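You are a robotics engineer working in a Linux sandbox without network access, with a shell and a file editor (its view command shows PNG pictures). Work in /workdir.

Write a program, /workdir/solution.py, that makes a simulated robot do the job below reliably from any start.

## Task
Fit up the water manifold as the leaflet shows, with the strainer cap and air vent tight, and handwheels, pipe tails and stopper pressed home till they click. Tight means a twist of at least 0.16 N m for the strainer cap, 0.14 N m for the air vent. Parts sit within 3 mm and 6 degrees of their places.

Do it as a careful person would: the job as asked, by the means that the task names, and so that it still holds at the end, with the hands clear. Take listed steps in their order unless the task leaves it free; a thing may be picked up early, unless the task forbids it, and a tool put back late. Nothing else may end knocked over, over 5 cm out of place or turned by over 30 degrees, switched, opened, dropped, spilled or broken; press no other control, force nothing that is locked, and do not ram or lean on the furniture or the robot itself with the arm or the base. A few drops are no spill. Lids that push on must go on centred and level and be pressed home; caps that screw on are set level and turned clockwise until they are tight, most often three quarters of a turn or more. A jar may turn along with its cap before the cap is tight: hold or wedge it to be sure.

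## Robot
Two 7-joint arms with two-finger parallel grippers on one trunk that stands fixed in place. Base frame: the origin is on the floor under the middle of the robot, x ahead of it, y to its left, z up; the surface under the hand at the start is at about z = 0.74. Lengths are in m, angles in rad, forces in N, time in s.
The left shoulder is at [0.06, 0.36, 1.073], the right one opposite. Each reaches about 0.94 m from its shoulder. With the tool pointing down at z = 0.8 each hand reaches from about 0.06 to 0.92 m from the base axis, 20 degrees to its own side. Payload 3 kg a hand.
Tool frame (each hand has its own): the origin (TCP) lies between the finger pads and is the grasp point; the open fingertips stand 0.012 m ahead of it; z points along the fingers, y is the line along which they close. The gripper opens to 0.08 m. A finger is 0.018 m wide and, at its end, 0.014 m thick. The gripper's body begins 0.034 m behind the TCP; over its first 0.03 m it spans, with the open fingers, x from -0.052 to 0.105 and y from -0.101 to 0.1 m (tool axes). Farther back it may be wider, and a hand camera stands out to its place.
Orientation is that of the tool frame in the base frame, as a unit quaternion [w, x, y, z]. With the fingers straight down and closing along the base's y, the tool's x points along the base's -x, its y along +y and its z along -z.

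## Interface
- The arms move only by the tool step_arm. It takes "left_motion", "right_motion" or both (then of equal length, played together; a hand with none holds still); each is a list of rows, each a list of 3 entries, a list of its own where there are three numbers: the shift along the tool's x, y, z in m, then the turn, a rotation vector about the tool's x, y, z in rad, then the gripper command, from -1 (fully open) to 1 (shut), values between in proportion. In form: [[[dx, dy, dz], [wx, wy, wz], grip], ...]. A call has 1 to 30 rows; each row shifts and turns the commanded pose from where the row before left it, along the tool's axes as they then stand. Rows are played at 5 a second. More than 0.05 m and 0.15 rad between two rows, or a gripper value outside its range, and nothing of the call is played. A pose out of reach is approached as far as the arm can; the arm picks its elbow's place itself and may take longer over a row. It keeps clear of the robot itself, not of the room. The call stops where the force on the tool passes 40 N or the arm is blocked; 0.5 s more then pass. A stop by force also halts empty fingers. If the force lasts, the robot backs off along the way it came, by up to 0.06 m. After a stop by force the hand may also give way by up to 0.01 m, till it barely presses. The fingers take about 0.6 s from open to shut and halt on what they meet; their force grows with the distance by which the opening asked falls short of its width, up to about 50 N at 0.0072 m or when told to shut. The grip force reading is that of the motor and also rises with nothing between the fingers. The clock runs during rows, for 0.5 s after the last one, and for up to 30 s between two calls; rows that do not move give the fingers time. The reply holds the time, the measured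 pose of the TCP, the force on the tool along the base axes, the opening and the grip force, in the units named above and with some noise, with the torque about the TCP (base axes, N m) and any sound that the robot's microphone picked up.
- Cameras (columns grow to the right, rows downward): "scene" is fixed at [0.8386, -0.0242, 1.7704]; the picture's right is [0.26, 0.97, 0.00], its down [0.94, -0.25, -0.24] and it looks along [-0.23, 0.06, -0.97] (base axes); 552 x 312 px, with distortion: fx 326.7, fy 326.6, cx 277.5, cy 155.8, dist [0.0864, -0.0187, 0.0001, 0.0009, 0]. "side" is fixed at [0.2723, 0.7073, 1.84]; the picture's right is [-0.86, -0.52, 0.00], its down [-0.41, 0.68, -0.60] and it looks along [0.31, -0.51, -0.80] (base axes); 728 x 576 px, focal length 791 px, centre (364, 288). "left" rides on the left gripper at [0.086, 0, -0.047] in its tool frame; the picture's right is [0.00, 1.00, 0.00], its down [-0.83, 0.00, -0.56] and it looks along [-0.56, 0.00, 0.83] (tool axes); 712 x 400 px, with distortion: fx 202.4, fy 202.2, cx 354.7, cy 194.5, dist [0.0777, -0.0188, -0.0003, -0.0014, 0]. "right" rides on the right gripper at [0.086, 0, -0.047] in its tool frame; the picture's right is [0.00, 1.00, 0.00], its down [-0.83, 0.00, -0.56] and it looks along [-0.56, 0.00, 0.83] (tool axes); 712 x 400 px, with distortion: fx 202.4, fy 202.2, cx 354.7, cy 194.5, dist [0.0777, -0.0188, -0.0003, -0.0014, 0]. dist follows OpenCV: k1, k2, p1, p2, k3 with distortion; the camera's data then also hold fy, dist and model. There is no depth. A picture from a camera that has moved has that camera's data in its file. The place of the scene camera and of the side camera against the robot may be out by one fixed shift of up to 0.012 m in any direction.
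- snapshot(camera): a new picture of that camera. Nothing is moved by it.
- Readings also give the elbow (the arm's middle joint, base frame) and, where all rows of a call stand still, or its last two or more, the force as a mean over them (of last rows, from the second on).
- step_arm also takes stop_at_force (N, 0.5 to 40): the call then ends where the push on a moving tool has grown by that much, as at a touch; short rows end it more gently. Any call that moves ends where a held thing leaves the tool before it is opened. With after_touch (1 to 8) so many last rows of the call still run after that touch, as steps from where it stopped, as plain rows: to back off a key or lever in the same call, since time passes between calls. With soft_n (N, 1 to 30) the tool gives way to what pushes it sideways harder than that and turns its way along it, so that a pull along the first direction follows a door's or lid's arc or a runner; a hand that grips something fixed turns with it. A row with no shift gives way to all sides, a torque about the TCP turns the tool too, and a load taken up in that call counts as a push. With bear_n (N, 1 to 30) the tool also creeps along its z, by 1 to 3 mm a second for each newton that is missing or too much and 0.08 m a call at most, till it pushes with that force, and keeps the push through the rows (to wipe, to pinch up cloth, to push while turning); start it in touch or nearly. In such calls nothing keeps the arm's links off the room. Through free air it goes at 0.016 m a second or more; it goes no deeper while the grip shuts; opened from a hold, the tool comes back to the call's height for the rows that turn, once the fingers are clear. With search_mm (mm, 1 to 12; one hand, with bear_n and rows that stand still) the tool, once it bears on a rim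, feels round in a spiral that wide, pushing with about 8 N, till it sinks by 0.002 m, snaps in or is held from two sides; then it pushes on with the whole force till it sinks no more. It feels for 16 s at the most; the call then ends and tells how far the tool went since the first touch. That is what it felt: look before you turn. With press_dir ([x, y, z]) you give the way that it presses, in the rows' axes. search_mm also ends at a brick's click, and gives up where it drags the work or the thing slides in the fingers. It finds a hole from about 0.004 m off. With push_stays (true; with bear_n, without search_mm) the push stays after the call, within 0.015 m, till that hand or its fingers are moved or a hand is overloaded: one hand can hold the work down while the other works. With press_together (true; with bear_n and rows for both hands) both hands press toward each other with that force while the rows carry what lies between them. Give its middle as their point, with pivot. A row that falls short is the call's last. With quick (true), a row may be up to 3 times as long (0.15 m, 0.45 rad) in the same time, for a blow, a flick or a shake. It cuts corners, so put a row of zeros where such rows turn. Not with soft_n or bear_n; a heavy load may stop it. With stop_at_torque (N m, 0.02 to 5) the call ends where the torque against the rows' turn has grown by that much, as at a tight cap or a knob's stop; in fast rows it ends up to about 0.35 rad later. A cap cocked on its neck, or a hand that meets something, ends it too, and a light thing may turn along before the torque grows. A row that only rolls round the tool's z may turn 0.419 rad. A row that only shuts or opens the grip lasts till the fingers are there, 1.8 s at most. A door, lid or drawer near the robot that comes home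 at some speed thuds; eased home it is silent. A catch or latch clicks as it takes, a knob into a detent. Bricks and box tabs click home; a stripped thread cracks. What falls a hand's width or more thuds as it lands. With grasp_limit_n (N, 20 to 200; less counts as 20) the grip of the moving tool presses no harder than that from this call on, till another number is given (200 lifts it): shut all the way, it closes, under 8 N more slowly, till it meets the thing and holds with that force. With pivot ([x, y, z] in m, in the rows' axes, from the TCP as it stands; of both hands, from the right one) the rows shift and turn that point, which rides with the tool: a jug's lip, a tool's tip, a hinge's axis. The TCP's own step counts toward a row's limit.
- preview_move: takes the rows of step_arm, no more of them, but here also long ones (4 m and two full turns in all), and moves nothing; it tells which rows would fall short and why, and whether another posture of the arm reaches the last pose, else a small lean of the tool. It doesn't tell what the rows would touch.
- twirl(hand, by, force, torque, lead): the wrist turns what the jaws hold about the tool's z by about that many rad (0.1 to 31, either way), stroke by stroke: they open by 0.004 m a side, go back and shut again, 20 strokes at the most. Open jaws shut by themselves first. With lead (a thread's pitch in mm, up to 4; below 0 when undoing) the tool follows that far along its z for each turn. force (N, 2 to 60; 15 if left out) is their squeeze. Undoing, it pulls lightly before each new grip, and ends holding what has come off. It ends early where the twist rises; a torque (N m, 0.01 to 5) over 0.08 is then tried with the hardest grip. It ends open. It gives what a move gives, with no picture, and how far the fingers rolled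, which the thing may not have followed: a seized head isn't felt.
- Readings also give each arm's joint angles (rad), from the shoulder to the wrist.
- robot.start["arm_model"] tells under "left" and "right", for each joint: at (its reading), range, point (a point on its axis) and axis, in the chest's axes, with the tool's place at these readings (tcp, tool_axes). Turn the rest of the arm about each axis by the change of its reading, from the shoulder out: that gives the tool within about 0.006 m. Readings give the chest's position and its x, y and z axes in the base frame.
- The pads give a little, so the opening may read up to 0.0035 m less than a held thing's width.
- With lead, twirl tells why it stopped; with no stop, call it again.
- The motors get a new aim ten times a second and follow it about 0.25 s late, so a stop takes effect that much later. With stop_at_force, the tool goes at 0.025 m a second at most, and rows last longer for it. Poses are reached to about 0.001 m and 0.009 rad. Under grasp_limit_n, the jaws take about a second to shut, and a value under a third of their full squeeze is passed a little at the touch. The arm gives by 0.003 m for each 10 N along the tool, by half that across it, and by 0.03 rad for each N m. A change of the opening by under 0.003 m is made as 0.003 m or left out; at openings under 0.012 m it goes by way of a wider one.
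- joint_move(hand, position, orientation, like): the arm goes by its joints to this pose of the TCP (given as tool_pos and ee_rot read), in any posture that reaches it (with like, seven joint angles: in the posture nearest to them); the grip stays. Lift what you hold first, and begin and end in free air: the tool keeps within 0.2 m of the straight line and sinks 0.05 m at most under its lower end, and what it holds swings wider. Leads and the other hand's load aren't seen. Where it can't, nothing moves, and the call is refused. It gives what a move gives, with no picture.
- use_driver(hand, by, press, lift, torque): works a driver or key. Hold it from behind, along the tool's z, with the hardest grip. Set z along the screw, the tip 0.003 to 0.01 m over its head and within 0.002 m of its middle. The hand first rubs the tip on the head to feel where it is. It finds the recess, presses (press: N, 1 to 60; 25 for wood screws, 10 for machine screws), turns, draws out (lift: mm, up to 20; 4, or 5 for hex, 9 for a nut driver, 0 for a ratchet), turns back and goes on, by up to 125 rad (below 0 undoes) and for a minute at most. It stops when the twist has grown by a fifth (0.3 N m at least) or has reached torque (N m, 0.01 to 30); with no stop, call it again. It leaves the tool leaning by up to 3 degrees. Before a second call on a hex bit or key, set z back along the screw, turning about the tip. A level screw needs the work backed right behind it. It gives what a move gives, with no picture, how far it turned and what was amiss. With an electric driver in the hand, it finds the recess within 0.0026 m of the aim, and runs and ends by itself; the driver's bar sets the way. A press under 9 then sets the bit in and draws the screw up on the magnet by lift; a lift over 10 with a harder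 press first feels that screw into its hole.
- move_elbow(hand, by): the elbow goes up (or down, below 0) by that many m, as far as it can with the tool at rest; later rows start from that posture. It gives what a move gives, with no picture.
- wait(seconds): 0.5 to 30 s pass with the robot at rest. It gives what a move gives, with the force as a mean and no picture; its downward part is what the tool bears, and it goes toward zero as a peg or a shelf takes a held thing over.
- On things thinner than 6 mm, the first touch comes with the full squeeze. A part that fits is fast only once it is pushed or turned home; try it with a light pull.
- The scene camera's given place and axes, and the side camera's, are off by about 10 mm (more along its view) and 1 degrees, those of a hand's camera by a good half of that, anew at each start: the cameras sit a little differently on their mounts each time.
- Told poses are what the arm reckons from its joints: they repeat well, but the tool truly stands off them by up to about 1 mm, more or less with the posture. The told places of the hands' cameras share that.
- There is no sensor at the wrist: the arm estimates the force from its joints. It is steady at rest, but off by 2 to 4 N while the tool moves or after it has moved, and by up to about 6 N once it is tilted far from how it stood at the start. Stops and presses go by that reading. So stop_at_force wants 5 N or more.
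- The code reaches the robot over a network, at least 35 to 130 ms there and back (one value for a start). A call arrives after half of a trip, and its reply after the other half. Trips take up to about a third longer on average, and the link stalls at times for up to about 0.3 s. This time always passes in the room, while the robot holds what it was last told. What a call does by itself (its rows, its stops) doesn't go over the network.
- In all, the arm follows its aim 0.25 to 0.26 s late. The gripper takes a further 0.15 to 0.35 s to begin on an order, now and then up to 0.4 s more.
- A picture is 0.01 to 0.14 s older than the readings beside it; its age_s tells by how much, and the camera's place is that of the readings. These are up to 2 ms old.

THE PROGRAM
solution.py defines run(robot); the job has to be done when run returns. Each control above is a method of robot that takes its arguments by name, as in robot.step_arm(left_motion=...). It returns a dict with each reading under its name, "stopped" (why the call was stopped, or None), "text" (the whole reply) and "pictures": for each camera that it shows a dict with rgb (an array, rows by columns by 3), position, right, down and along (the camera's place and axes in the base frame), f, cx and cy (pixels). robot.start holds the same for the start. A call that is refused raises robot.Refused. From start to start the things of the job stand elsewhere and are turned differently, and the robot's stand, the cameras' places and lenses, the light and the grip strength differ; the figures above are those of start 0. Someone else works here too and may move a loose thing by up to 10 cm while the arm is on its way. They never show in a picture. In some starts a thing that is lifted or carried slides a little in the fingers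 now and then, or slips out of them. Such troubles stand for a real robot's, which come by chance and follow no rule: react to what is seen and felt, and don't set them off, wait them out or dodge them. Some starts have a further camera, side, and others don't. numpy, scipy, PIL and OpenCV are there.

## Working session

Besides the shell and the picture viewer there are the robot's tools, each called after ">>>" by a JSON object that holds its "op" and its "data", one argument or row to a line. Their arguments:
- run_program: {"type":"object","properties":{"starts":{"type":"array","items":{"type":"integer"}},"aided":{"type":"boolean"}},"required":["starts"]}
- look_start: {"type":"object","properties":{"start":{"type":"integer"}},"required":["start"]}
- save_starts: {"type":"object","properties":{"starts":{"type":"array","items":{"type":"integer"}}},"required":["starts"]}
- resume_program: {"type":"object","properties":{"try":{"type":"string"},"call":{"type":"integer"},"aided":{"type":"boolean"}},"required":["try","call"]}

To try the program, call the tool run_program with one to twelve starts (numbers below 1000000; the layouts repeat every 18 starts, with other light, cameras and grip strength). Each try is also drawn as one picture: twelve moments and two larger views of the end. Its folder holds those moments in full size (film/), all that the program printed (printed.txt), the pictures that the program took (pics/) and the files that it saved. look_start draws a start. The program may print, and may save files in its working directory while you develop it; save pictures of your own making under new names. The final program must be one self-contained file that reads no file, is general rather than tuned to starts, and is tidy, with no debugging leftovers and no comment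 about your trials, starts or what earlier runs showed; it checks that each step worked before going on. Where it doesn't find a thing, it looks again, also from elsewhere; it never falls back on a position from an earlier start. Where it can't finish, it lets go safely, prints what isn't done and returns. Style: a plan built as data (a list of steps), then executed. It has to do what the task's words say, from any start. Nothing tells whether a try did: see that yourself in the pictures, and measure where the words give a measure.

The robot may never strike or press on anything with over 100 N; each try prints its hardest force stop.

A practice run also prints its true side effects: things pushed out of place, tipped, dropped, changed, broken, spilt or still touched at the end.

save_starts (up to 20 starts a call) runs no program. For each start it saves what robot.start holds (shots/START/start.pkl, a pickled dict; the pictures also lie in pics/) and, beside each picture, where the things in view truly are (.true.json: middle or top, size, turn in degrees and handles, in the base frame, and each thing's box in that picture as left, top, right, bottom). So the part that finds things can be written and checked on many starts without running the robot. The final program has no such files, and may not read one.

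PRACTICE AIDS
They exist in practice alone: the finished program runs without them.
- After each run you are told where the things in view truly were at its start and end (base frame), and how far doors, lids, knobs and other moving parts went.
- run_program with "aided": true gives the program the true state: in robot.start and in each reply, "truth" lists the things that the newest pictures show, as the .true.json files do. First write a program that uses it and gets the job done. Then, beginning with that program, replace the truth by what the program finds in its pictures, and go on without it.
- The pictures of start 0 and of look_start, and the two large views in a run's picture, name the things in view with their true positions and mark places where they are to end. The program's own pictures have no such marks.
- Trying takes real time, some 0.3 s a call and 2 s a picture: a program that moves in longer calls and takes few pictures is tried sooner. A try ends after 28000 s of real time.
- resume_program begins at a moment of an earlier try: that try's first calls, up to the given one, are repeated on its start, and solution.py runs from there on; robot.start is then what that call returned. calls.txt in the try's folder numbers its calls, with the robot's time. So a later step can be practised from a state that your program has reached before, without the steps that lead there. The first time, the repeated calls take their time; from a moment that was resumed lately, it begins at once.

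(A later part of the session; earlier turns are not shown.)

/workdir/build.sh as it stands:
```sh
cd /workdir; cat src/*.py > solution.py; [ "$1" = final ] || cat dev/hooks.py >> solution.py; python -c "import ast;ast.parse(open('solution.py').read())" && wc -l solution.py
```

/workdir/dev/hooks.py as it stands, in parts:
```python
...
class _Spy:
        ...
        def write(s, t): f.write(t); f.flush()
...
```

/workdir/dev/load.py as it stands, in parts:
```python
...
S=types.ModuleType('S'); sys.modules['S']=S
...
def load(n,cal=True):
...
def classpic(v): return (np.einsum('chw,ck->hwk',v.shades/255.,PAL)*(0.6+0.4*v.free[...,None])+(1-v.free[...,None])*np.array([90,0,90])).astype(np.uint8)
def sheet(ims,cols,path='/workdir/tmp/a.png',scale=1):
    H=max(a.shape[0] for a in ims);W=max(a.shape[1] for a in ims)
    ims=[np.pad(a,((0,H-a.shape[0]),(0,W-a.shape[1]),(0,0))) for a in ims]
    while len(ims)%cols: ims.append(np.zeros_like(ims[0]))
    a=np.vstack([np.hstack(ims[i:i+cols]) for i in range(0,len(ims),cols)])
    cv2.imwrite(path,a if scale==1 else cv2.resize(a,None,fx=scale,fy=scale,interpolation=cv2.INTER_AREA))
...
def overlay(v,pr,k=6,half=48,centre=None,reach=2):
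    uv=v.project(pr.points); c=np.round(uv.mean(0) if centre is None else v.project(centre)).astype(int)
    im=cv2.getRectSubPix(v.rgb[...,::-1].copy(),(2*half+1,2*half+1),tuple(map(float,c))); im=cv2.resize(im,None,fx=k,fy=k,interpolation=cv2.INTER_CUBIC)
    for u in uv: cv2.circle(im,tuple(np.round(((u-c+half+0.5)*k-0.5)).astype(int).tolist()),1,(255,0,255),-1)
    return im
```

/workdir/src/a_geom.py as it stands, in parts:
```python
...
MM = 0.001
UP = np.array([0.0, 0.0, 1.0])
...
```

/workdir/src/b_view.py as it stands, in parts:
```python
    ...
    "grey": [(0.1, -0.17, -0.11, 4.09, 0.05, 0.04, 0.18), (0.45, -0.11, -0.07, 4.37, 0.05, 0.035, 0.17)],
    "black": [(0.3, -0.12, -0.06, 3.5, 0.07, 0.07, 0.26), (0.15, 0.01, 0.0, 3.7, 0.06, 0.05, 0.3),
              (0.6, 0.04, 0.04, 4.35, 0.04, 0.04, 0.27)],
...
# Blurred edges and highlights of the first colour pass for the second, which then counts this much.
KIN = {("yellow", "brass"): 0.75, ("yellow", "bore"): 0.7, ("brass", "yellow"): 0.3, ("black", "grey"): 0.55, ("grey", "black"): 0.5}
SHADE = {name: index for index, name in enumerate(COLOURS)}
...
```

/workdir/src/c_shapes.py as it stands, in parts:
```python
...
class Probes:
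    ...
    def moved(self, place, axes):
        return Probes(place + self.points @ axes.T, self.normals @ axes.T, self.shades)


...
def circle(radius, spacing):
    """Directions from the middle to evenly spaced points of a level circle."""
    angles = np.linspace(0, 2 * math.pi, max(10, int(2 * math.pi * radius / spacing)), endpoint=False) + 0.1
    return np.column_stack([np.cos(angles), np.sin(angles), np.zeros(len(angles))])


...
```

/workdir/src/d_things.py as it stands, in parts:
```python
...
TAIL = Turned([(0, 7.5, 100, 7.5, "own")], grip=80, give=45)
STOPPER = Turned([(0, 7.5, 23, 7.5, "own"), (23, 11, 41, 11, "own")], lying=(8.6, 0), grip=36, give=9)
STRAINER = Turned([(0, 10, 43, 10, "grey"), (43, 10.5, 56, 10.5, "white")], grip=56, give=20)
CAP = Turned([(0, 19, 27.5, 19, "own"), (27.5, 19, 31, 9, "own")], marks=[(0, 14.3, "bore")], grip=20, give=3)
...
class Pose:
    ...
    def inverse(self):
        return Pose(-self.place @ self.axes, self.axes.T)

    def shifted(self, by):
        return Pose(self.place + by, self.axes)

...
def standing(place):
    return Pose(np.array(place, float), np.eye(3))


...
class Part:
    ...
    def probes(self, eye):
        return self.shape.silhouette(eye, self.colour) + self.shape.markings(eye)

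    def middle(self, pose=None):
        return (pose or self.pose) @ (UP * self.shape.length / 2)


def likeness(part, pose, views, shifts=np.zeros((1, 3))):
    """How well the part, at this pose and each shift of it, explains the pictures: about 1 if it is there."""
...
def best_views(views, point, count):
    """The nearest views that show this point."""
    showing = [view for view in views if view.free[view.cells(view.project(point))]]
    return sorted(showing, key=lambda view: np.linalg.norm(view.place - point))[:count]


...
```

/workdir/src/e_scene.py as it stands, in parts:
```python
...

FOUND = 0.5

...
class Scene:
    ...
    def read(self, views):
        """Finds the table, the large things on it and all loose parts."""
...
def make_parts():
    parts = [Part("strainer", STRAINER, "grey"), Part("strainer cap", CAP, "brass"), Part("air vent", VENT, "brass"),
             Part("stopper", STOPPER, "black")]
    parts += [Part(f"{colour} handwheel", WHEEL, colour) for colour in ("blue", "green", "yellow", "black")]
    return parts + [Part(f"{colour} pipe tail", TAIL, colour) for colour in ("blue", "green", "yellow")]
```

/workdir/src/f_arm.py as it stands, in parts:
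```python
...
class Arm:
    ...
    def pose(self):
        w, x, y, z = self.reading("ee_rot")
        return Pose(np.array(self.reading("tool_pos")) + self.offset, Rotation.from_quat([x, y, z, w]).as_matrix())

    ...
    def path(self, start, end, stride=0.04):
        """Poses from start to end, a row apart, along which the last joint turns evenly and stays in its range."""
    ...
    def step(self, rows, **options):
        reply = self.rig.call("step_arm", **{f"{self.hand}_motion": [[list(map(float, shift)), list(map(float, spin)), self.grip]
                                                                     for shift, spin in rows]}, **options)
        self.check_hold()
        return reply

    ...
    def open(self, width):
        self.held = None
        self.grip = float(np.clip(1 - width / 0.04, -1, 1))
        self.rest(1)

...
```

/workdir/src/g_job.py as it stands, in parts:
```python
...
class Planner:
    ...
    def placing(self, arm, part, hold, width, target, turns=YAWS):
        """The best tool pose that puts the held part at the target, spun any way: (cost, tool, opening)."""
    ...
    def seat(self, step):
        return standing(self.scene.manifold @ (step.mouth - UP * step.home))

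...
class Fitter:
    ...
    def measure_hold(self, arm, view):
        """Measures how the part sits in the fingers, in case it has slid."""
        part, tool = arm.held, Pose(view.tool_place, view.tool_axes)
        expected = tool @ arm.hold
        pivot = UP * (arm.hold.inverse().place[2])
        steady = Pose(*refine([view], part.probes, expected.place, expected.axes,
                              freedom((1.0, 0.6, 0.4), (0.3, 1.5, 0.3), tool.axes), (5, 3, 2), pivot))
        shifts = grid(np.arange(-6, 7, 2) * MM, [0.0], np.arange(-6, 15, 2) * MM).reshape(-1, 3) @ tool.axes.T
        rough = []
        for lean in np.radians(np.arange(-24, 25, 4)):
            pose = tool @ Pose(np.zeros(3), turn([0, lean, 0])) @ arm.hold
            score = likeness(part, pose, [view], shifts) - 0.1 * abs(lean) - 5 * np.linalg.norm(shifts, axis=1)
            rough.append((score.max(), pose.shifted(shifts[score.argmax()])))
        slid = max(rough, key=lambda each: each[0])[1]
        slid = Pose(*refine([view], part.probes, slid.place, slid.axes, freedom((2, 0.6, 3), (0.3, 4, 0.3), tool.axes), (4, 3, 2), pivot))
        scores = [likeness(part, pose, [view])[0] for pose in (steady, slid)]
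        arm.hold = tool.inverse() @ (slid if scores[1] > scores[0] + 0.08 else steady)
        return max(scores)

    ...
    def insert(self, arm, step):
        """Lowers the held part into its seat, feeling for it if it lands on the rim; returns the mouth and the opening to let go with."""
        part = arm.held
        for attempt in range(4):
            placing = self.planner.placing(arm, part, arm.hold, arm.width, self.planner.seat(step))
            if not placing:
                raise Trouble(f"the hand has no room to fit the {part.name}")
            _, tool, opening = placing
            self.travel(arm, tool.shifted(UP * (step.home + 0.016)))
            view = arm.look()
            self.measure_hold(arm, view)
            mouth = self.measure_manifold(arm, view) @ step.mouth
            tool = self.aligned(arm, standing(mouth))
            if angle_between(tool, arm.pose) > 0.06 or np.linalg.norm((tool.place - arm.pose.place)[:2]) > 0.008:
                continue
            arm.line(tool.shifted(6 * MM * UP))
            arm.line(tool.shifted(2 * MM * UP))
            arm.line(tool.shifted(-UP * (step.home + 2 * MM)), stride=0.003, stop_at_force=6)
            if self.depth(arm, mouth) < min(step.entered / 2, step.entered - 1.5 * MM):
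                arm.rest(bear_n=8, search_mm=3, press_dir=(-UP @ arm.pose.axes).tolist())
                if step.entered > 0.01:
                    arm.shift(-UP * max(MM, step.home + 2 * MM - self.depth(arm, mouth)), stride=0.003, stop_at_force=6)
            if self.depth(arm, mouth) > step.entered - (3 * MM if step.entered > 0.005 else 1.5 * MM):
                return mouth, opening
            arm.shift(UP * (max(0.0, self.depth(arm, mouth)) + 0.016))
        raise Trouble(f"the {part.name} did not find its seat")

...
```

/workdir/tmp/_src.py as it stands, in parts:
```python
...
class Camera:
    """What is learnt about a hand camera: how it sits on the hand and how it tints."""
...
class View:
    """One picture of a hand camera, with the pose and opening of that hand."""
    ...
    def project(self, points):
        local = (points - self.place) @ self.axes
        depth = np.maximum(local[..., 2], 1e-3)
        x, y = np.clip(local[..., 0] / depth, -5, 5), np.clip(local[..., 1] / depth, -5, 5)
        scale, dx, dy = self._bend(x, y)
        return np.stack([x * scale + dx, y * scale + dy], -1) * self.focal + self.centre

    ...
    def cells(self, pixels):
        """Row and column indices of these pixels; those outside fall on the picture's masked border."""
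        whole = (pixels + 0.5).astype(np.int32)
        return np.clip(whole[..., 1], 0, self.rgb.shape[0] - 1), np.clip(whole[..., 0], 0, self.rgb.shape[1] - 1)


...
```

View /workdir/runs/010_start3/film.png

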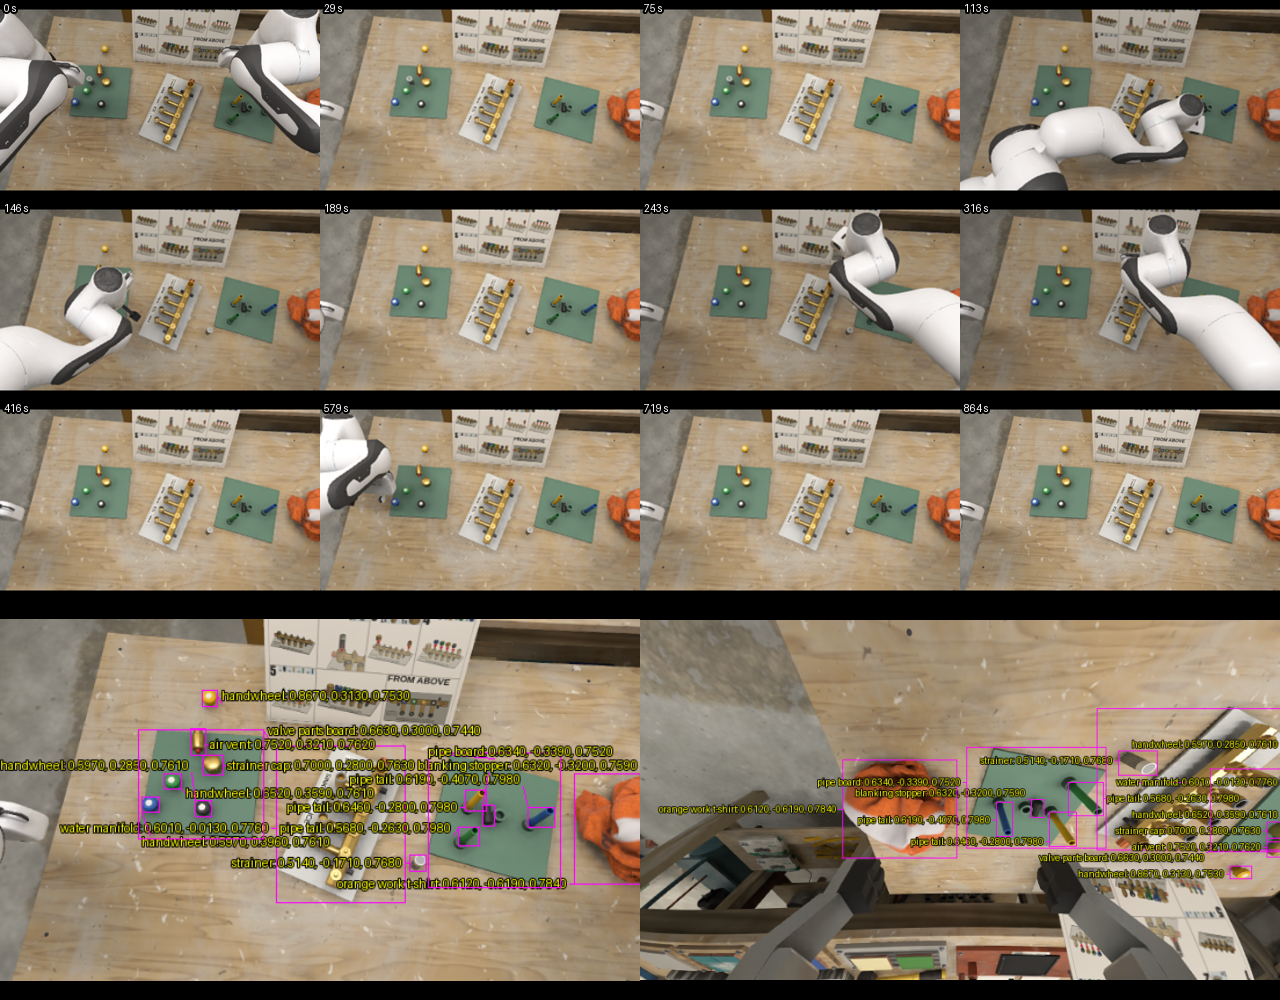

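```bash
cd /workdir && cat dev/load.py; cat dev/mont.py; cat dev/par.sh; cat dev/t_parts.py
```

```text
import glob,pickle,os,sys,types,time
import numpy as np
np.set_printoptions(precision=3,suppress=True,linewidth=200)
def source(): return ''.join(open(f).read() for f in sorted(glob.glob('/workdir/src/*.py')))
S=types.ModuleType('S'); sys.modules['S']=S
open('/workdir/tmp/_src.py','w').write(source())
exec(compile(source(),'/workdir/tmp/_src.py','exec'),S.__dict__)
def folder(n): return glob.glob(f'/workdir/runs/00[78]_start{n}')[0]
def load(n,cal=True):
    cams={h:S.Camera() for h in S.HANDS}; d=folder(n)
    if cal:
        c=pickle.load(open(d+'/cal.pkl','rb'))
        for h in cams: cams[h].__dict__.update(c[h])
    vs=[]
    for f in sorted(glob.glob(d+'/v*.pkl')):
        h='left' if '_left' in os.path.basename(f) else 'right'
        v=S.View(pickle.load(open(f,'rb')),cams[h],0.08); v.name=os.path.basename(f)[1:-4]; v.hand=h; vs.append(v)
    if cal: S.balance([v for v in vs if 'sur' in v.name],cams.values())
    T=[]
    for t in pickle.load(open(d+'/truth.pkl','rb')):
        if not any(u['name']==t['name'] and np.linalg.norm(np.subtract(u['centre'],t['centre']))<0.012 for u in T): T.append(t)
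    return cams,vs,T
import cv2
PAL=np.array([(120,170,220),(150,160,80),(255,255,255),(130,130,130),(0,0,0),(0,120,170),(90,0,90),(255,0,0),(0,220,0),(0,255,255),(0,0,255)],np.float32)
def classpic(v): return (np.einsum('chw,ck->hwk',v.shades/255.,PAL)*(0.6+0.4*v.free[...,None])+(1-v.free[...,None])*np.array([90,0,90])).astype(np.uint8)
def sheet(ims,cols,path='/workdir/tmp/a.png',scale=1):
    H=max(a.shape[0] for a in ims);W=max(a.shape[1] for a in ims)
    ims=[np.pad(a,((0,H-a.shape[0]),(0,W-a.shape[1]),(0,0))) for a in ims]
    while len(ims)%cols: ims.append(np.zeros_like(ims[0]))
    a=np.vstack([np.hstack(ims[i:i+cols]) for i in range(0,len(ims),cols)])
    cv2.imwrite(path,a if scale==1 else cv2.resize(a,None,fx=scale,fy=scale,interpolation=cv2.INTER_AREA))
def kind(p): return 'handwheel' if 'wheel' in p.name else 'pipe tail' if 'tail' in p.name else 'blanking stopper' if 'stopper' in p.name else p.name
def nearest_truth(p,T):
    c=p.middle(); t=min([t for t in T if t['name']==kind(p)],key=lambda t:np.linalg.norm(c-t['centre'])); return t,(c-t['centre'])*1e3,np.degrees(np.arccos(p.pose.axis[2]))
def overlay(v,pr,k=6,half=48,centre=None,reach=2):
    uv=v.project(pr.points); c=np.round(uv.mean(0) if centre is None else v.project(centre)).astype(int)
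    im=cv2.getRectSubPix(v.rgb[...,::-1].copy(),(2*half+1,2*half+1),tuple(map(float,c))); im=cv2.resize(im,None,fx=k,fy=k,interpolation=cv2.INTER_CUBIC)
    for u in uv: cv2.circle(im,tuple(np.round(((u-c+half+0.5)*k-0.5)).astype(int).tolist()),1,(255,0,255),-1)
    return im
import sys,cv2,numpy as np
# usage: mont.py out cols scale rot files...
out,cols,sc,rot=sys.argv[1],int(sys.argv[2]),float(sys.argv[3]),int(sys.argv[4])
ims=[]
for f in sys.argv[5:]:
    crop=None
    if '@' in f: f,c=f.split('@'); crop=list(map(int,c.split(',')))
    a=cv2.imread(f)
    if crop: a=a[crop[1]:crop[3],crop[0]:crop[2]]
    if rot: a=a[::-1,::-1].copy()
    a=cv2.resize(a,None,fx=sc,fy=sc,interpolation=cv2.INTER_CUBIC if sc>=1 else cv2.INTER_AREA)
    cv2.putText(a,f.split('/')[-1][:-4],(3,14),0,0.5,(0,0,255),1); ims.append(a)
H=max(a.shape[0] for a in ims);W=max(a.shape[1] for a in ims)
ims=[np.pad(a,((0,H-a.shape[0]),(0,W-a.shape[1]),(0,0))) for a in ims]
while len(ims)%cols: ims.append(np.zeros_like(ims[0]))
cv2.imwrite(out,np.vstack([np.hstack(ims[i:i+cols]) for i in range(0,len(ims),cols)]))
export OMP_NUM_THREADS=1 OPENBLAS_NUM_THREADS=1; cd /workdir/dev
python $1 $(seq 18 26) > ../tmp/o1 2>&1 & sleep 1; python $1 $(seq 27 35) > ../tmp/o2 2>&1; wait; cat ../tmp/o1 ../tmp/o2
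from load import *
for n in map(int,sys.argv[1:]):
    cams,vs,T=load(n); sur=[v for v in vs if 'sur' in v.name]; t=time.time()
    sc=S.Scene(S.make_parts()); keep={}
    f0=sc.find; sc.find=lambda *a: keep.update(o=f0(*a))
    sc.read(sur); out=[]; worst=0; low=(9,); gap=(9,)
    for p in sc.parts:
        o=sorted([(s,q) for s,pp,q in keep['o'] if pp is p],key=lambda e:-e[0])
        if p.pose is None: out.append(f'{p.name} MISSING {[round(float(s),2) for s,q in o[:3]]}'); continue
        tr,e,tilt=nearest_truth(p,T); s=[s for s,q in o if q is p.pose][0]
        alt=max([s for s,q in o if np.linalg.norm(p.middle(q)-p.middle())>0.008 or q.axis@p.pose.axis<0.9]+[0])
        worst=max(worst,np.linalg.norm(e)); low=min(low,(round(float(s),2),p.name)); gap=min(gap,(round(float(s-alt),2),p.name))
        if np.linalg.norm(e)>3 or abs(tilt-tr['tilt'])>4: out.append(f'{p.name} e{e.round(1)} tilt {tilt:.0f}/{tr["tilt"]} s{s:.2f}/{alt:.2f}')
    print(n,f'{time.time()-t:.0f}s worst {worst:.1f} low',low,'gap',gap,len(sc.clutter),out,flush=True)
    del sc.find; pickle.dump(sc,open(folder(n)+'/scene.pkl','wb'))
```

```bash
cd /workdir && cat >> dev/load.py <<'EOF'

def run_dir(r): return glob.glob(f'/workdir/runs/{r:03d}_*')[0]
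_cams={}
def W(r,n):
    """view n of run r, with .rec = the record"""
    d=pickle.load(open(f'{run_dir(r)}/w{n:03d}.pkl','rb'))
    key=(r,d['hand'])
    if key not in _cams:
        c=S.Camera()
        for f in sorted(glob.glob(run_dir(r)+'/w*.pkl'))[14:]:
            e=pickle.load(open(f,'rb'))
            if e['hand']==d['hand']: c.__dict__.update(e['cam']); break
        else:
            if os.path.exists(run_dir(r)+'/cams.pkl'): c.__dict__.update(pickle.load(open(run_dir(r)+'/cams.pkl','rb'))[d['hand']])
        _cams[key]=c
    p=dict(d['pic']); p['rgb']=cv2.imdecode(p.pop('jpg'),1)
    v=S.View(p,_cams[key],d['opening']); v.rec=d; v.n=n; v.hand=d['hand']; v.reading=S.Pose(*d['reading'])
    return v
def nviews(r): return len(glob.glob(run_dir(r)+'/w*.pkl'))
def scene_of(v):
    sc=S.Scene(S.make_parts())
    if v.rec['manifold']: sc.manifold=S.Pose(*v.rec['manifold'])
    for p in sc.parts:
        if p.name in v.rec['parts']: p.pose=S.Pose(*v.rec['parts'][p.name])
    return sc
def part_named(name): return next(p for p in S.make_parts() if p.name==name)
def crop(v,point,half=48,k=4,cls=False):
    c=v.project(np.array(point)); im=classpic(v) if cls else v.rgb[...,::-1].copy()
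    im=cv2.getRectSubPix(im,(2*half+1,2*half+1),tuple(map(float,np.round(c)))); im=cv2.resize(im,None,fx=k,fy=k,interpolation=cv2.INTER_CUBIC)
    cv2.putText(im,str(getattr(v,'n','')),(3,14),0,0.5,(0,0,255),1); return im
def bgr(v):
    im=v.rgb[...,::-1].copy(); cv2.putText(im,str(getattr(v,'n','')),(3,14),0,0.5,(0,0,255),1); return im
EOF
cd dev && cat > x.py <<'EOF'
from load import *
ims=[]
for n in (17,18,19):
    v=W(10,n); name,pl,ax=v.rec['held']; p=part_named(name); pose=S.Pose(v.tool_place,v.tool_axes)@S.Pose(pl,ax)
    pr=p.probes(pose.inverse()@v.place).moved(pose.place,pose.axes)
    ims+= [overlay(v,pr,k=3,half=64,centre=p.middle(pose)),crop(v,p.middle(pose),64,3,True)]
pt=np.array([0.514,-0.171,0.768])
vs=[W(10,n) for n in range(20,44)]
for v in S.best_views(vs,pt,3): ims+=[crop(v,pt,32,6),crop(v,pt,32,6,True)]
sheet(ims,4)
EOF
python x.py
```

```text
(no output)
```

View /workdir/tmp/a.png

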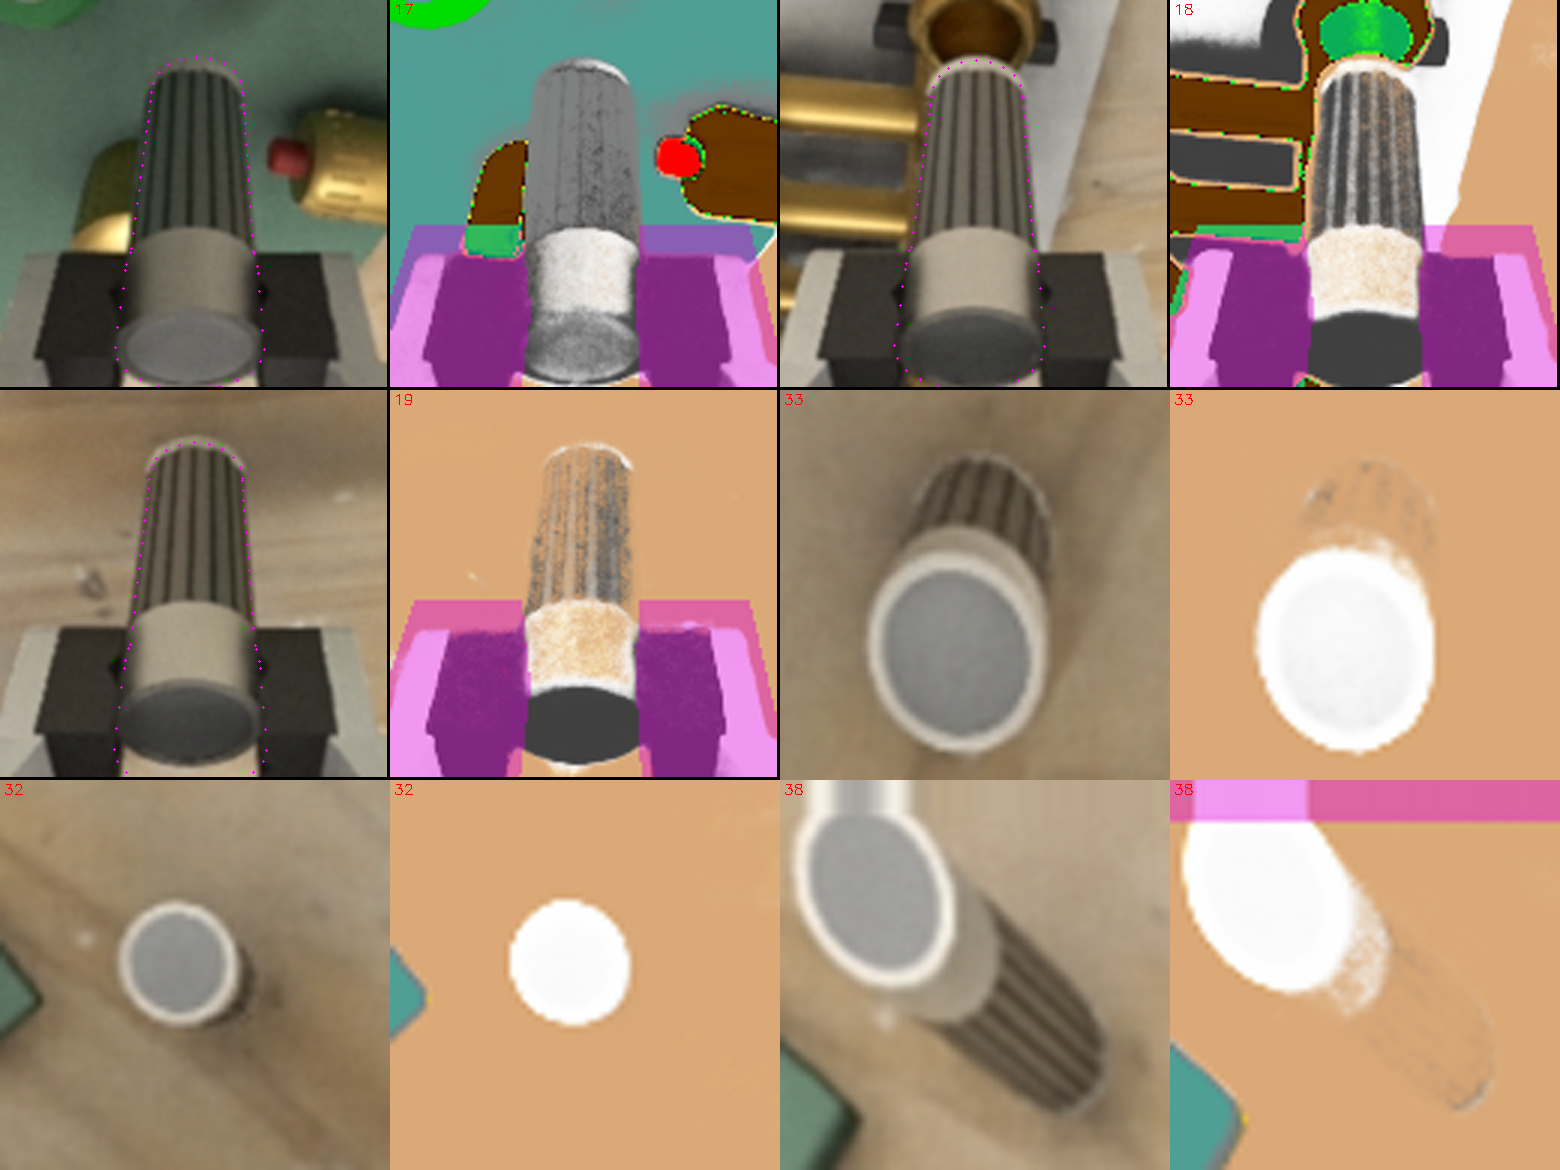

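```bash
cd /workdir/dev && cat > x.py <<'EOF'
from load import *
def traits(v,pts):
    v.shades; sm=cv2.GaussianBlur(v.rgb,(0,0),0.6).astype(np.float32); L=np.log(sm/(v.camera.tint*v.camera.exposure)+8)
    c=v.cells(v.project(pts)); x=L[c]; t=np.c_[x[:,0]-x[:,1],x[:,2]-x[:,1],x[:,1]]; return f'{t.mean(0)} sd {t.std(0)}'
def band(v,pose,lo,hi,r=0.01):
    eye=pose.inverse()@v.place; a0=np.arctan2(eye[1],eye[0])
    return pose@np.array([[r*np.cos(a0+a),r*np.sin(a0+a),h] for a in np.linspace(-1.1,1.1,30) for h in np.linspace(lo,hi,10)])
v=W(10,17); name,pl,ax=v.rec['held']; hold=S.Pose(pl,ax)
for n in (17,18,19):
    v=W(10,n); pose=S.Pose(v.tool_place,v.tool_axes)@hold
    print(n,'mesh',traits(v,band(v,pose,0.006,0.04)),'collar',traits(v,band(v,pose,0.045,0.054)))
pose=S.standing([0.5145,-0.1705,0.74])
for n in (33,38,31,34,39):
    v=W(10,n)
    print(n,np.linalg.norm(v.place-pose.place),'mesh',traits(v,band(v,pose,0.006,0.04)),'collar',traits(v,band(v,pose,0.045,0.054)),'round',traits(v,pose@(S.circle(0.014,0.001)*0.014)))
EOF
python x.py
```

```text
17 mesh [-0.047 -0.086  4.258] sd [0.042 0.025 0.139] collar [ 0.075 -0.06   4.682] sd [0.009 0.015 0.31 ]
18 mesh [ 0.091 -0.052  4.61 ] sd [0.015 0.022 0.132] collar [ 0.09  -0.044  5.038] sd [0.008 0.009 0.299]
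19 mesh [ 0.107 -0.109  4.543] sd [0.022 0.028 0.147] collar [ 0.084 -0.065  5.041] sd [0.008 0.012 0.302]
33 0.22723817466466775 mesh [ 0.147 -0.105  4.619] sd [0.013 0.021 0.135] collar [ 0.106 -0.046  5.154] sd [0.012 0.019 0.101] round [ 0.13  -0.075  4.987] sd [0.063 0.089 0.14 ]
38 0.3109376667580664 mesh [ 0.145 -0.121  4.572] sd [0.01  0.017 0.077] collar [ 0.098 -0.046  5.108] sd [0.011 0.018 0.068] round [ 0.151 -0.126  4.916] sd [0.019 0.03  0.167]
31 0.2915298945094757 mesh [ 0.068 -0.115  4.977] sd [0.14  0.021 0.262] collar [-0.195 -0.068  5.028] sd [0.006 0.005 0.009] round [ 0.069 -0.109  5.023] sd [0.134 0.02  0.276]
34 0.605284591282286 mesh [ 0.164 -0.125  5.311] sd [0.014 0.021 0.025] collar [ 0.146 -0.099  5.341] sd [0.014 0.014 0.026] round [ 0.18  -0.153  5.264] sd [0.017 0.038 0.072]
39 0.3397715927148812 mesh [ 0.145 -0.126  4.448] sd [0.015 0.025 0.112] collar [ 0.112 -0.061  5.099] sd [0.016 0.029 0.101] round [ 0.159 -0.13   4.804] sd [0.022 0.034 0.222]
```

```bash
cd /workdir && python - <<'EOF'
import re
def sub(f,a,b):
    s=open(f).read(); assert s.count(a)==1,(f,a,s.count(a)); open(f,'w').write(s.replace(a,b))
sub('src/b_view.py','''    "black": [(0.3,''','''    "dun": [(0.08, 0.125, -0.10, 4.53, 0.035, 0.035, 0.13)],
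    "black": [(0.3,''')
sub('src/b_view.py','''("black", "grey"): 0.55, ("grey", "black"): 0.5}''','''("black", "grey"): 0.55, ("grey", "black"): 0.5,
       ("grey", "dun"): 1.0}''')
sub('dev/load.py','(130,130,130),(0,0,0)','(130,130,130),(0,0,0),(0,0,0)')
sub('src/d_things.py','grip=36, give=9','grip=38, give=9')
sub('src/d_things.py','grip=56, give=20','grip=57, give=20')
sub('src/g_job.py','scores[1] > scores[0] + 0.08','scores[1] > max(0.45, scores[0] + 0.15)')
sub('src/g_job.py','step.entered - (3 * MM if step.entered > 0.005 else 1.5 * MM)','0.65 * step.entered')
sub('src/g_job.py','''            placing = self.planner.placing(arm, part, arm.hold, arm.width, self.planner.seat(step))
''','''            placing = self.planner.placing(arm, part, arm.hold, arm.width, self.planner.seat(step).shifted(2 * MM * UP))
''')
sub('src/g_job.py','UP * (step.home + 0.016)))\n            view','UP * (step.home + 0.014)))\n            view')
sub('src/e_scene.py','FOUND = 0.5','FOUND = 0.42')
EOF
cat > dev/ed.py <<'EOF'
def sub(f,a,b):
    f='/workdir/'+f; s=open(f).read(); assert s.count(a)==1,(f,a,s.count(a)); open(f,'w').write(s.replace(a,b))
EOF
cd dev; cat > x.py <<'EOF'
from load import *
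vs=[W(10,n) for n in range(20,34)]
sc=S.Scene(S.make_parts()); keep={}
f0=sc.find; sc.find=lambda *a: keep.update(o=f0(*a))
sc.read(vs)
for p in sc.parts: print(p.name,p.pose and p.middle(),[round(float(s),2) for s,pp,q in keep['o'] if pp is p])
v=W(10,17); name,pl,ax=v.rec['held']; hold=S.Pose(pl,ax)
for n in (17,18,19):
    v=W(10,n); print(S.likeness(sc.parts[0],S.Pose(v.tool_place,v.tool_axes)@hold,[v]))
EOF
python x.py; bash par.sh t_parts.py; cd ..; bash build.sh
```

```text
strainer [ 0.514 -0.171  0.769] [0.67, 0.19, 0.17, 0.16, 0.17, 0.15, 0.16, 0.11]
strainer cap [0.7   0.281 0.764] [0.94, 0.94, 0.73, 0.74, 0.62, 0.46, 0.62, 0.62]
air vent [0.753 0.322 0.762] [0.89, 0.5, 0.49, 0.89, 0.38, 0.35, 0.37, 0.34]
stopper [ 0.632 -0.32   0.759] [0.63, 0.63, 0.41, 0.63, 0.37, 0.37, 0.62, 0.61]
blue handwheel [0.598 0.397 0.762] [1.11, 0.64, 0.54, 0.6, 0.52, 0.47, 1.1, 0.65]
green handwheel [0.653 0.36  0.762] [1.14, 0.57, 0.79, 0.78, 0.56, 0.8, 0.57, 1.14]
yellow handwheel [0.868 0.314 0.754] [1.02, 0.61, 0.73, 0.64, 0.69, 0.77, 0.61, 0.63]
black handwheel [0.597 0.285 0.762] [0.98, 0.99, 0.58, 0.57, 0.53, 0.51, 0.6, 0.55]
blue pipe tail [ 0.619 -0.407  0.798] [0.87, 0.09, 0.18, 0.14, 0.15, 0.22, 0.13, 0.15]
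green pipe tail [ 0.568 -0.264  0.798] [0.86, 0.22, 0.82, 0.14, 0.19, 0.21, 0.22, 0.15]
yellow pipe tail [ 0.646 -0.281  0.798] [0.79, 0.27, 0.14, 0.22, 0.15, 0.1, 0.16, 0.12]
[0.569]
[0.415]
[0.537]
18 11s worst 2.1 low (0.67, 'stopper') gap (0.23, 'stopper') 660 []
19 11s worst 2.0 low (0.64, 'stopper') gap (0.21, 'stopper') 903 []
20 11s worst 1.9 low (0.7, 'stopper') gap (0.23, 'strainer cap') 691 []
21 11s worst 1.6 low (0.61, 'stopper') gap (0.17, 'stopper') 539 []
22 10s worst 4.5 low (0.53, 'stopper') gap (0.17, 'stopper') 695 ['stopper e[ 0.1 -1.9 -1.1] tilt 85/90 s0.53/0.36', 'blue pipe tail e[ 0.4 -4.5 -0.4] tilt 6/0 s0.86/0.38']
23 10s worst 1.8 low (0.68, 'stopper') gap (0.14, 'stopper') 694 ['stopper e[-0.   0.9 -0.2] tilt 95/90 s0.68/0.54']
24 10s worst 1.4 low (0.61, 'strainer') gap (0.17, 'blue handwheel') 748 []
25 11s worst 1.5 low (0.51, 'stopper') gap (0.17, 'stopper') 791 ['stopper e[-0.1 -1.2 -0.4] tilt 88/81 s0.51/0.34']
26 10s worst 4.8 low (0.5, 'stopper') gap (0.13, 'stopper') 665 ['blue pipe tail e[-0.3 -4.8 -0.2] tilt 5/0 s0.86/0.42']
27 11s worst 1.8 low (0.55, 'stopper') gap (0.16, 'stopper') 587 []
28 12s worst 2.7 low (0.56, 'stopper') gap (0.09, 'stopper') 883 []
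29 11s worst 1.8 low (0.52, 'stopper') gap (0.16, 'stopper') 688 []
30 12s worst 1.2 low (0.66, 'stopper') gap (0.16, 'blue handwheel') 808 []
31 11s worst 1.4 low (0.51, 'stopper') gap (0.15, 'stopper') 693 []
32 10s worst 2.6 low (0.61, 'stopper') gap (0.15, 'yellow handwheel') 809 []
33 11s worst 2.7 low (0.53, 'stopper') gap (0.11, 'stopper') 736 []
34 11s worst 1.8 low (0.67, 'stopper') gap (0.11, 'yellow handwheel') 596 []
35 11s worst 1.9 low (0.55, 'stopper') gap (0.14, 'strainer cap') 643 []
1728 solution.py
```

>>> {"op": "run_program", "data": {
  "starts": [3,6],
  "aided": true
}}

```text
start 3: the program ran to its end; ended at 833 s after 358 calls; force stops 0; side effects: none; picture: runs/011_start3/film.png
truly, at the start (base frame, m): water manifold middle [0.6, -0.013, 0.776], turned 161.0 degrees; strainer middle [0.693, 0.343, 0.776], turned -69.0 degrees; strainer cap middle [0.7, 0.28, 0.763], turned -14.0 degrees; air vent middle [0.753, 0.319, 0.762], turned 8.0 degrees; handwheel middle [0.597, 0.396, 0.761], turned -61.0 degrees; pipe tail middle [0.619, -0.407, 0.798], turned -102.0 degrees; handwheel middle [0.652, 0.359, 0.761], turned -89.0 degrees; pipe tail middle [0.568, -0.263, 0.798], turned -102.0 degrees; handwheel middle [0.867, 0.313, 0.753], turned -62.0 degrees; pipe tail middle [0.646, -0.28, 0.798], turned -102.0 degrees; handwheel middle [0.597, 0.285, 0.761], turned -34.0 degrees; blanking stopper middle [0.632, -0.32, 0.759], turned -17.0 degrees; pipe board middle [0.634, -0.339, 0.752], turned -102.0 degrees; valve parts board middle [0.663, 0.3, 0.744], turned -89.0 degrees; leaflet middle [0.92, -0.034, 0.873], turned -91.0 degrees
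truly, at the end (base frame, m): water manifold middle [0.597, -0.011, 0.776], turned 161.0 degrees; strainer middle [0.699, -0.084, 0.792], turned 169.0 degrees; strainer cap middle [0.699, -0.084, 0.812], turned 43.0 degrees; air vent middle [0.553, 0.019, 0.763], turned -24.0 degrees; handwheel middle [0.597, 0.396, 0.761], turned -61.0 degrees; pipe tail middle [0.619, -0.407, 0.798], turned -102.0 degrees; handwheel middle [0.652, 0.359, 0.761], turned -89.0 degrees; pipe tail middle [0.568, -0.264, 0.798], turned -103.0 degrees; handwheel middle [0.867, 0.313, 0.753], turned -62.0 degrees; pipe tail middle [0.646, -0.28, 0.798], turned -102.0 degrees; handwheel middle [0.597, 0.285, 0.761], turned -34.0 degrees; blanking stopper middle [0.632, -0.32, 0.759], turned -88.0 degrees; orange work t-shirt middle [0.612, -0.619, 0.784], its own corners (two of the hem, then the upper outer ends) [[0.62, -0.712, 0.743], [0.594, -0.608, 0.742], [0.741, -0.699, 0.752], [0.553, -0.687, 0.741]], the middle of its top edge [0.644, -0.508, 0.745], 12% lying open; pipe board middle [0.634, -0.339, 0.752], turned -102.0 degrees; valve parts board middle [0.663, 0.3, 0.744], turned -89.0 degrees
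truly, parts that move: tile snapper lever turns from 0 (shut) to 55 (open) degrees: -0 at the start, -0 to -0 on the way, -0 at the end
Fitting the air vent: the right hand did not get hold of the air vent.
Fitting the air vent: the right hand did not get hold of the air vent.
While letting go: there is no room to put the air vent down.
Fitting the air vent: the air vent is nowhere to be seen.
Not done: air vent, blue handwheel, green handwheel, yellow handwheel, black handwheel, stopper, blue pipe tail, green pipe tail, yellow pipe tail.

start 6: the program ran to its end; ended at 644 s after 286 calls; force stops 0; side effects: none; picture: runs/011_start6/film.png
truly, at the start (base frame, m): water manifold middle [0.623, -0.066, 0.776], turned -90.0 degrees; strainer middle [0.664, 0.319, 0.776], turned -31.0 degrees; strainer cap middle [0.763, 0.245, 0.763], turned -144.0 degrees; air vent middle [0.824, 0.19, 0.762], turned 98.0 degrees; handwheel middle [0.822, 0.439, 0.753], turned -42.0 degrees; pipe tail middle [0.681, -0.479, 0.798], turned -82.0 degrees; handwheel middle [0.753, 0.319, 0.761], turned -125.0 degrees; pipe tail middle [0.582, -0.363, 0.798], turned -82.0 degrees; handwheel middle [0.567, 0.235, 0.753], turned 2.0 degrees; pipe tail middle [0.662, -0.351, 0.798], turned -82.0 degrees; handwheel middle [0.656, 0.274, 0.761], turned -103.0 degrees; blanking stopper middle [0.722, -0.411, 0.759], turned -169.0 degrees; valve parts board middle [0.714, 0.265, 0.744], turned -93.0 degrees; pipe board middle [0.67, -0.41, 0.752], turned -82.0 degrees
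truly, at the end (base frame, m): water manifold middle [0.623, -0.066, 0.776], turned -90.0 degrees; strainer middle [0.658, 0.054, 0.792], turned -36.0 degrees; strainer cap middle [0.658, 0.054, 0.812], turned -155.0 degrees; air vent middle [0.457, -0.017, 0.754], turned -55.0 degrees; handwheel middle [0.822, 0.439, 0.753], turned -42.0 degrees; pipe tail middle [0.681, -0.479, 0.798], turned -82.0 degrees; handwheel middle [0.753, 0.319, 0.761], turned -125.0 degrees; pipe tail middle [0.582, -0.363, 0.798], turned -82.0 degrees; handwheel middle [0.567, 0.235, 0.753], turned 2.0 degrees; pipe tail middle [0.662, -0.351, 0.798], turned -82.0 degrees; handwheel middle [0.656, 0.274, 0.761], turned -103.0 degrees; blanking stopper middle [0.722, -0.411, 0.759], turned -169.0 degrees; orange work t-shirt middle [0.662, -0.669, 0.784], its own corners (two of the hem, then the upper outer ends) [[0.67, -0.762, 0.743], [0.644, -0.658, 0.742], [0.791, -0.749, 0.752], [0.603, -0.737, 0.741]], the middle of its top edge [0.694, -0.558, 0.745], 12% lying open; pipe board middle [0.67, -0.41, 0.752], turned -82.0 degrees
Fitting the air vent: the right hand did not get hold of the air vent.
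While letting go: there is no room to put the air vent down.
Fitting the air vent: the right hand did not get hold of the air vent.
Fitting the air vent: the right hand did not get hold of the air vent.
Not done: air vent, blue handwheel, green handwheel, yellow handwheel, black handwheel, stopper, blue pipe tail, green pipe tail, yellow pipe tail.
```

```bash
cd /workdir; cut -c1-260 runs/011_start3/log.txt | head -90
```

```text
[34|52] survey 
[34|52] survey -> manifold [600.82 -13.3  740.  ] z[0. 0. 1.] strainer [694.0, 343.0, 777.0]; strainer cap [700.0, 281.0, 764.0]; air vent [754.0, 319.0, 762.0]; stopper [632.0, -320.0, 759.0]; blue handwheel [598.0, 396.0, 762.0]; green handwheel [653.0, 359.
[34|52] fit ==================== strainer
[43|88]  confirm -> w16 True [694.38 343.55 748.76] z[0. 0. 1.] | vs truth [1.38 0.55 0.76] tilt 0
[43|88]  take left strainer [694.4 343.6 805.8] yaw -70 tilt 0.0 cost 1.8 w 21/37
[46|94]     . step_arm left {'stop_at_force': 9} [693.  343.3 805.6] F [1.6, -1.0, 0.6] o 0.0376 []
[49|97]   measure_hold -> w17 0.57 hold [-3.28  0.06 57.13] z[ 0.05  0.   -1.  ] | vs truth [ 1.15 -1.91  0.47] tilt 1
[51|102]  measure_hold -> w18 0.62 hold [-2.69  0.1  56.65] z[ 0.05  0.   -1.  ] | vs truth [-1.    0.71  1.1 ] tilt 3
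[51|102]  measure_manifold -> w18 0.68 [601.29 -12.26 739.81] yaw 160.82 off [ 0.61  0.41 -0.08]
[54|108]    . step_arm left {'stop_at_force': 6} [702.4 -84.8 821.6] F [0.5, -1.2, 3.8] o 0.0195 []
[54|108]  depth -> 38.9 lateral [0.29 0.05] [703.  -84.4 821.5] yaw 168 tilt 3.2
[54|108]  depth -> 38.9 lateral [0.29 0.05] [703.  -84.4 821.5] yaw 168 tilt 3.2
[58|112]   measure_manifold -> w19 0.72 [601.24 -12.35 740.21] yaw 160.79 off [0.51 0.03 0.58]
[62|118]   measure_manifold -> w21 0.71 [601.2  -12.55 739.76] yaw 160.89 off [1.2  0.1  0.43]
[62|118]  check_seated -> w21 | vs truth [0.13 0.1  0.  ] tilt 0
[62|118] fit ==================== strainer cap
[65|123]  confirm -> w22 True [700.19 280.5  748.07] z[0. 0. 1.] | vs truth [0.19 0.5  0.57] tilt 0
[65|123]  take left strainer cap [700.2 280.5 768.1] yaw -100 tilt 0.0 cost 1.8 w 38/54
[68|128]     . step_arm left {'stop_at_force': 9} [699.6 281.1 767.6] F [1.5, 0.0, 0.6] o 0.0538 []
[71|130]   measure_hold -> w23 0.83 hold [-1.23 -0.33 20.78] z[-0.04 -0.   -1.  ] | vs truth [ 0.02 -1.02 -1.19] tilt 0
[73|134]  measure_hold -> w24 0.88 hold [-1.35 -0.3  20.84] z[-0.03 -0.   -1.  ] | vs truth [ 1.33 -0.67 -0.16] tilt 2
[73|134]  measure_manifold -> w24 0.60 [601.5  -12.77 740.61] yaw 160.87 off [1.22 0.2  0.71]
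[76|138]    . step_arm left {'stop_at_force': 6} [701.2 -84.  820.5] F [0.7, -1.7, -0.6] o 0.038 ['stopped in row 4 (left hand) FORCE']
[76|138]  depth -> 4.2 lateral [ 0.22 -0.12] [702.4 -83.8 821.2] yaw -42 tilt 1.4
[76|138]  depth -> 4.2 lateral [ 0.22 -0.12] [702.4 -83.8 821.2] yaw -42 tilt 1.4
[77|217]    . twirl left {'by': 31, 'force': 20, 'torque': 0.32, 'lead': 1.5} [701.9 -83.6 816.4] F [2.4, -1.0, 0.3] o 0.0581 ['fingers rolled: 18.605', 'strokes: 8', 'stopped: the twist at the wrist rose to the torque asked for']
[81|220]   measure_manifold -> w25 0.69 [597.87 -11.02 739.81] yaw 160.61 off [ 0.57 -0.12  0.25]
[81|220]  check_seated -> w25 | vs truth [ 0.43  0.12 -0.5 ] tilt 0
[81|220] fit ==================== air vent
[86|228]  confirm -> w27 True [781.29 320.46 761.84] z[-0.99 -0.15 -0.01] | vs truth [ 0.63  0.14 -0.4 ] tilt 90
[86|228]  take left air vent [764.5 317.8 762.1] yaw -171 tilt 0.5 cost 0.6 w 28/44
[89|235]     . step_arm left {'stop_at_force': 9} [763.3 318.  762.1] F [1.1, -0.3, 1.7] o 0.0439 []
[92|237]   measure_hold -> w28 0.90 hold [20.53 -0.52 -3.53] z[-0.96 -0.01  0.27] | vs truth [ 5.04  1.42 -2.97] tilt 90
[92|237]  hand_over left
[92|237]   handing -> [530.7 -16.8 892.3] yaw -89 tilt 45.9 take [ 0.  0. 41.] yaw -90 tilt 0.0
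[94|242]   measure_hold -> w29 0.89 hold [21.5  -0.4  -4.73] z[-0.95 -0.01  0.31] | vs truth [ 0.93  1.76 -7.08] tilt 44
[101|252]     . step_arm right {'stop_at_force': 10} [530.2 -46.2 905.9] F [2.0, 0.6, 0.7] o 0.0439 ['stopped in row 2 (right hand) FORCE']
Fitting the air vent: the right hand did not get hold of the air vent.
[106|260] put_down left [-0. -1.  0.] for left
[108|264]  measure_hold -> w32 0.82 hold [22.45 -0.17 -5.49] z[-0.95 -0.01  0.32] | vs truth [ 5.89  2.52 -4.98] tilt 71
[110|268]    . step_arm left {'stop_at_force': 5} [ 448.3 -154.8  755.2] F [0.4, -1.5, 0.8] o 0.0267 ['stopped in row 6 (left hand) FORCE']
[112|270] survey 
[144|325] survey -> manifold [597.34 -11.59 740.  ] z[0. 0. 1.] air vent [433.0, -162.0, 754.0]; stopper [632.0, -320.0, 759.0]; blue handwheel [598.0, 397.0, 762.0]; green handwheel [653.0, 360.0, 762.0]; yellow handwheel [868.0, 314.0, 754.0]; black handwhee
[144|325] fit ==================== air vent
[152|352]  confirm -> w48 True [ 459.61 -149.69  754.01] z[-0.91 -0.42 -0.01] | vs truth [ 1.17  0.61 -0.28] tilt 90
[152|352]  take left air vent [ 444.2 -156.8  754.1] yaw -155 tilt 0.6 cost 0.6 w 28/44
[155|359]     . step_arm left {'stop_at_force': 9} [ 443.2 -156.1  753.3] F [1.6, -0.1, 1.6] o 0.0439 []
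[158|362]   measure_hold -> w49 0.88 hold [22.36 -0.21 -5.96] z[-0.95 -0.    0.31] | vs truth [ 6.94  2.91 -2.41] tilt 90
[158|362]  hand_over left
[158|362]   handing -> [530.3 -19.4 892.6] yaw -90 tilt 48.1 take [ 0.  0. 41.] yaw -90 tilt 0.0
[160|367]   measure_hold -> w50 0.92 hold [ 20.21  -0.34 -11.28] z[-0.78 -0.01  0.63] | vs truth [  0.47   1.88 -10.92] tilt 41
[167|377]     . step_arm right {'stop_at_force': 10} [530.9 -61.5 894.3] F [1.5, 0.1, -0.9] o 0.0439 ['stopped in row 2 (right hand) FORCE']
Fitting the air vent: the right hand did not get hold of the air vent.
[172|385] put_down left [ 0. -1.  0.] for left
While letting go: there is no room to put the air vent down.
[172|385] survey 
[173|387]    . step_arm left {} [531.7 -16.6 920.7] F [0.7, -2.0, -0.3] o 0.0795 ['heard: thud']
[232|516] survey -> manifold [597.22 -11.47 740.  ] z[0. 0. 1.] air vent None; stopper [632.0, -321.0, 759.0]; blue handwheel [598.0, 397.0, 762.0]; green handwheel [653.0, 360.0, 762.0]; yellow handwheel [868.0, 314.0, 754.0]; black handwheel [597.0, 286.0, 7
[232|516] fit ==================== air vent
[232|516]  survey 
[294|671]  survey -> manifold [597.36 -11.5  740.  ] z[0. 0. 1.] air vent None; stopper [632.0, -321.0, 759.0]; blue handwheel [598.0, 397.0, 762.0]; green handwheel [653.0, 360.0, 762.0]; yellow handwheel [868.0, 314.0, 754.0]; black handwheel [597.0, 285.0, 
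Fitting the air vent: the air vent is nowhere to be seen.
[294|671] survey 
[356|816] survey -> manifold [597.35 -11.47 740.  ] z[0. 0. 1.] air vent None; stopper [632.0, -321.0, 758.0]; blue handwheel [598.0, 396.0, 762.0]; green handwheel [653.0, 360.0, 762.0]; yellow handwheel [868.0, 313.0, 754.0]; black handwheel [597.0, 285.0, 7
Not done: air vent, blue handwheel, green handwheel, yellow handwheel, black handwheel, stopper, blue pipe tail, green pipe tail, yellow pipe tail.
```

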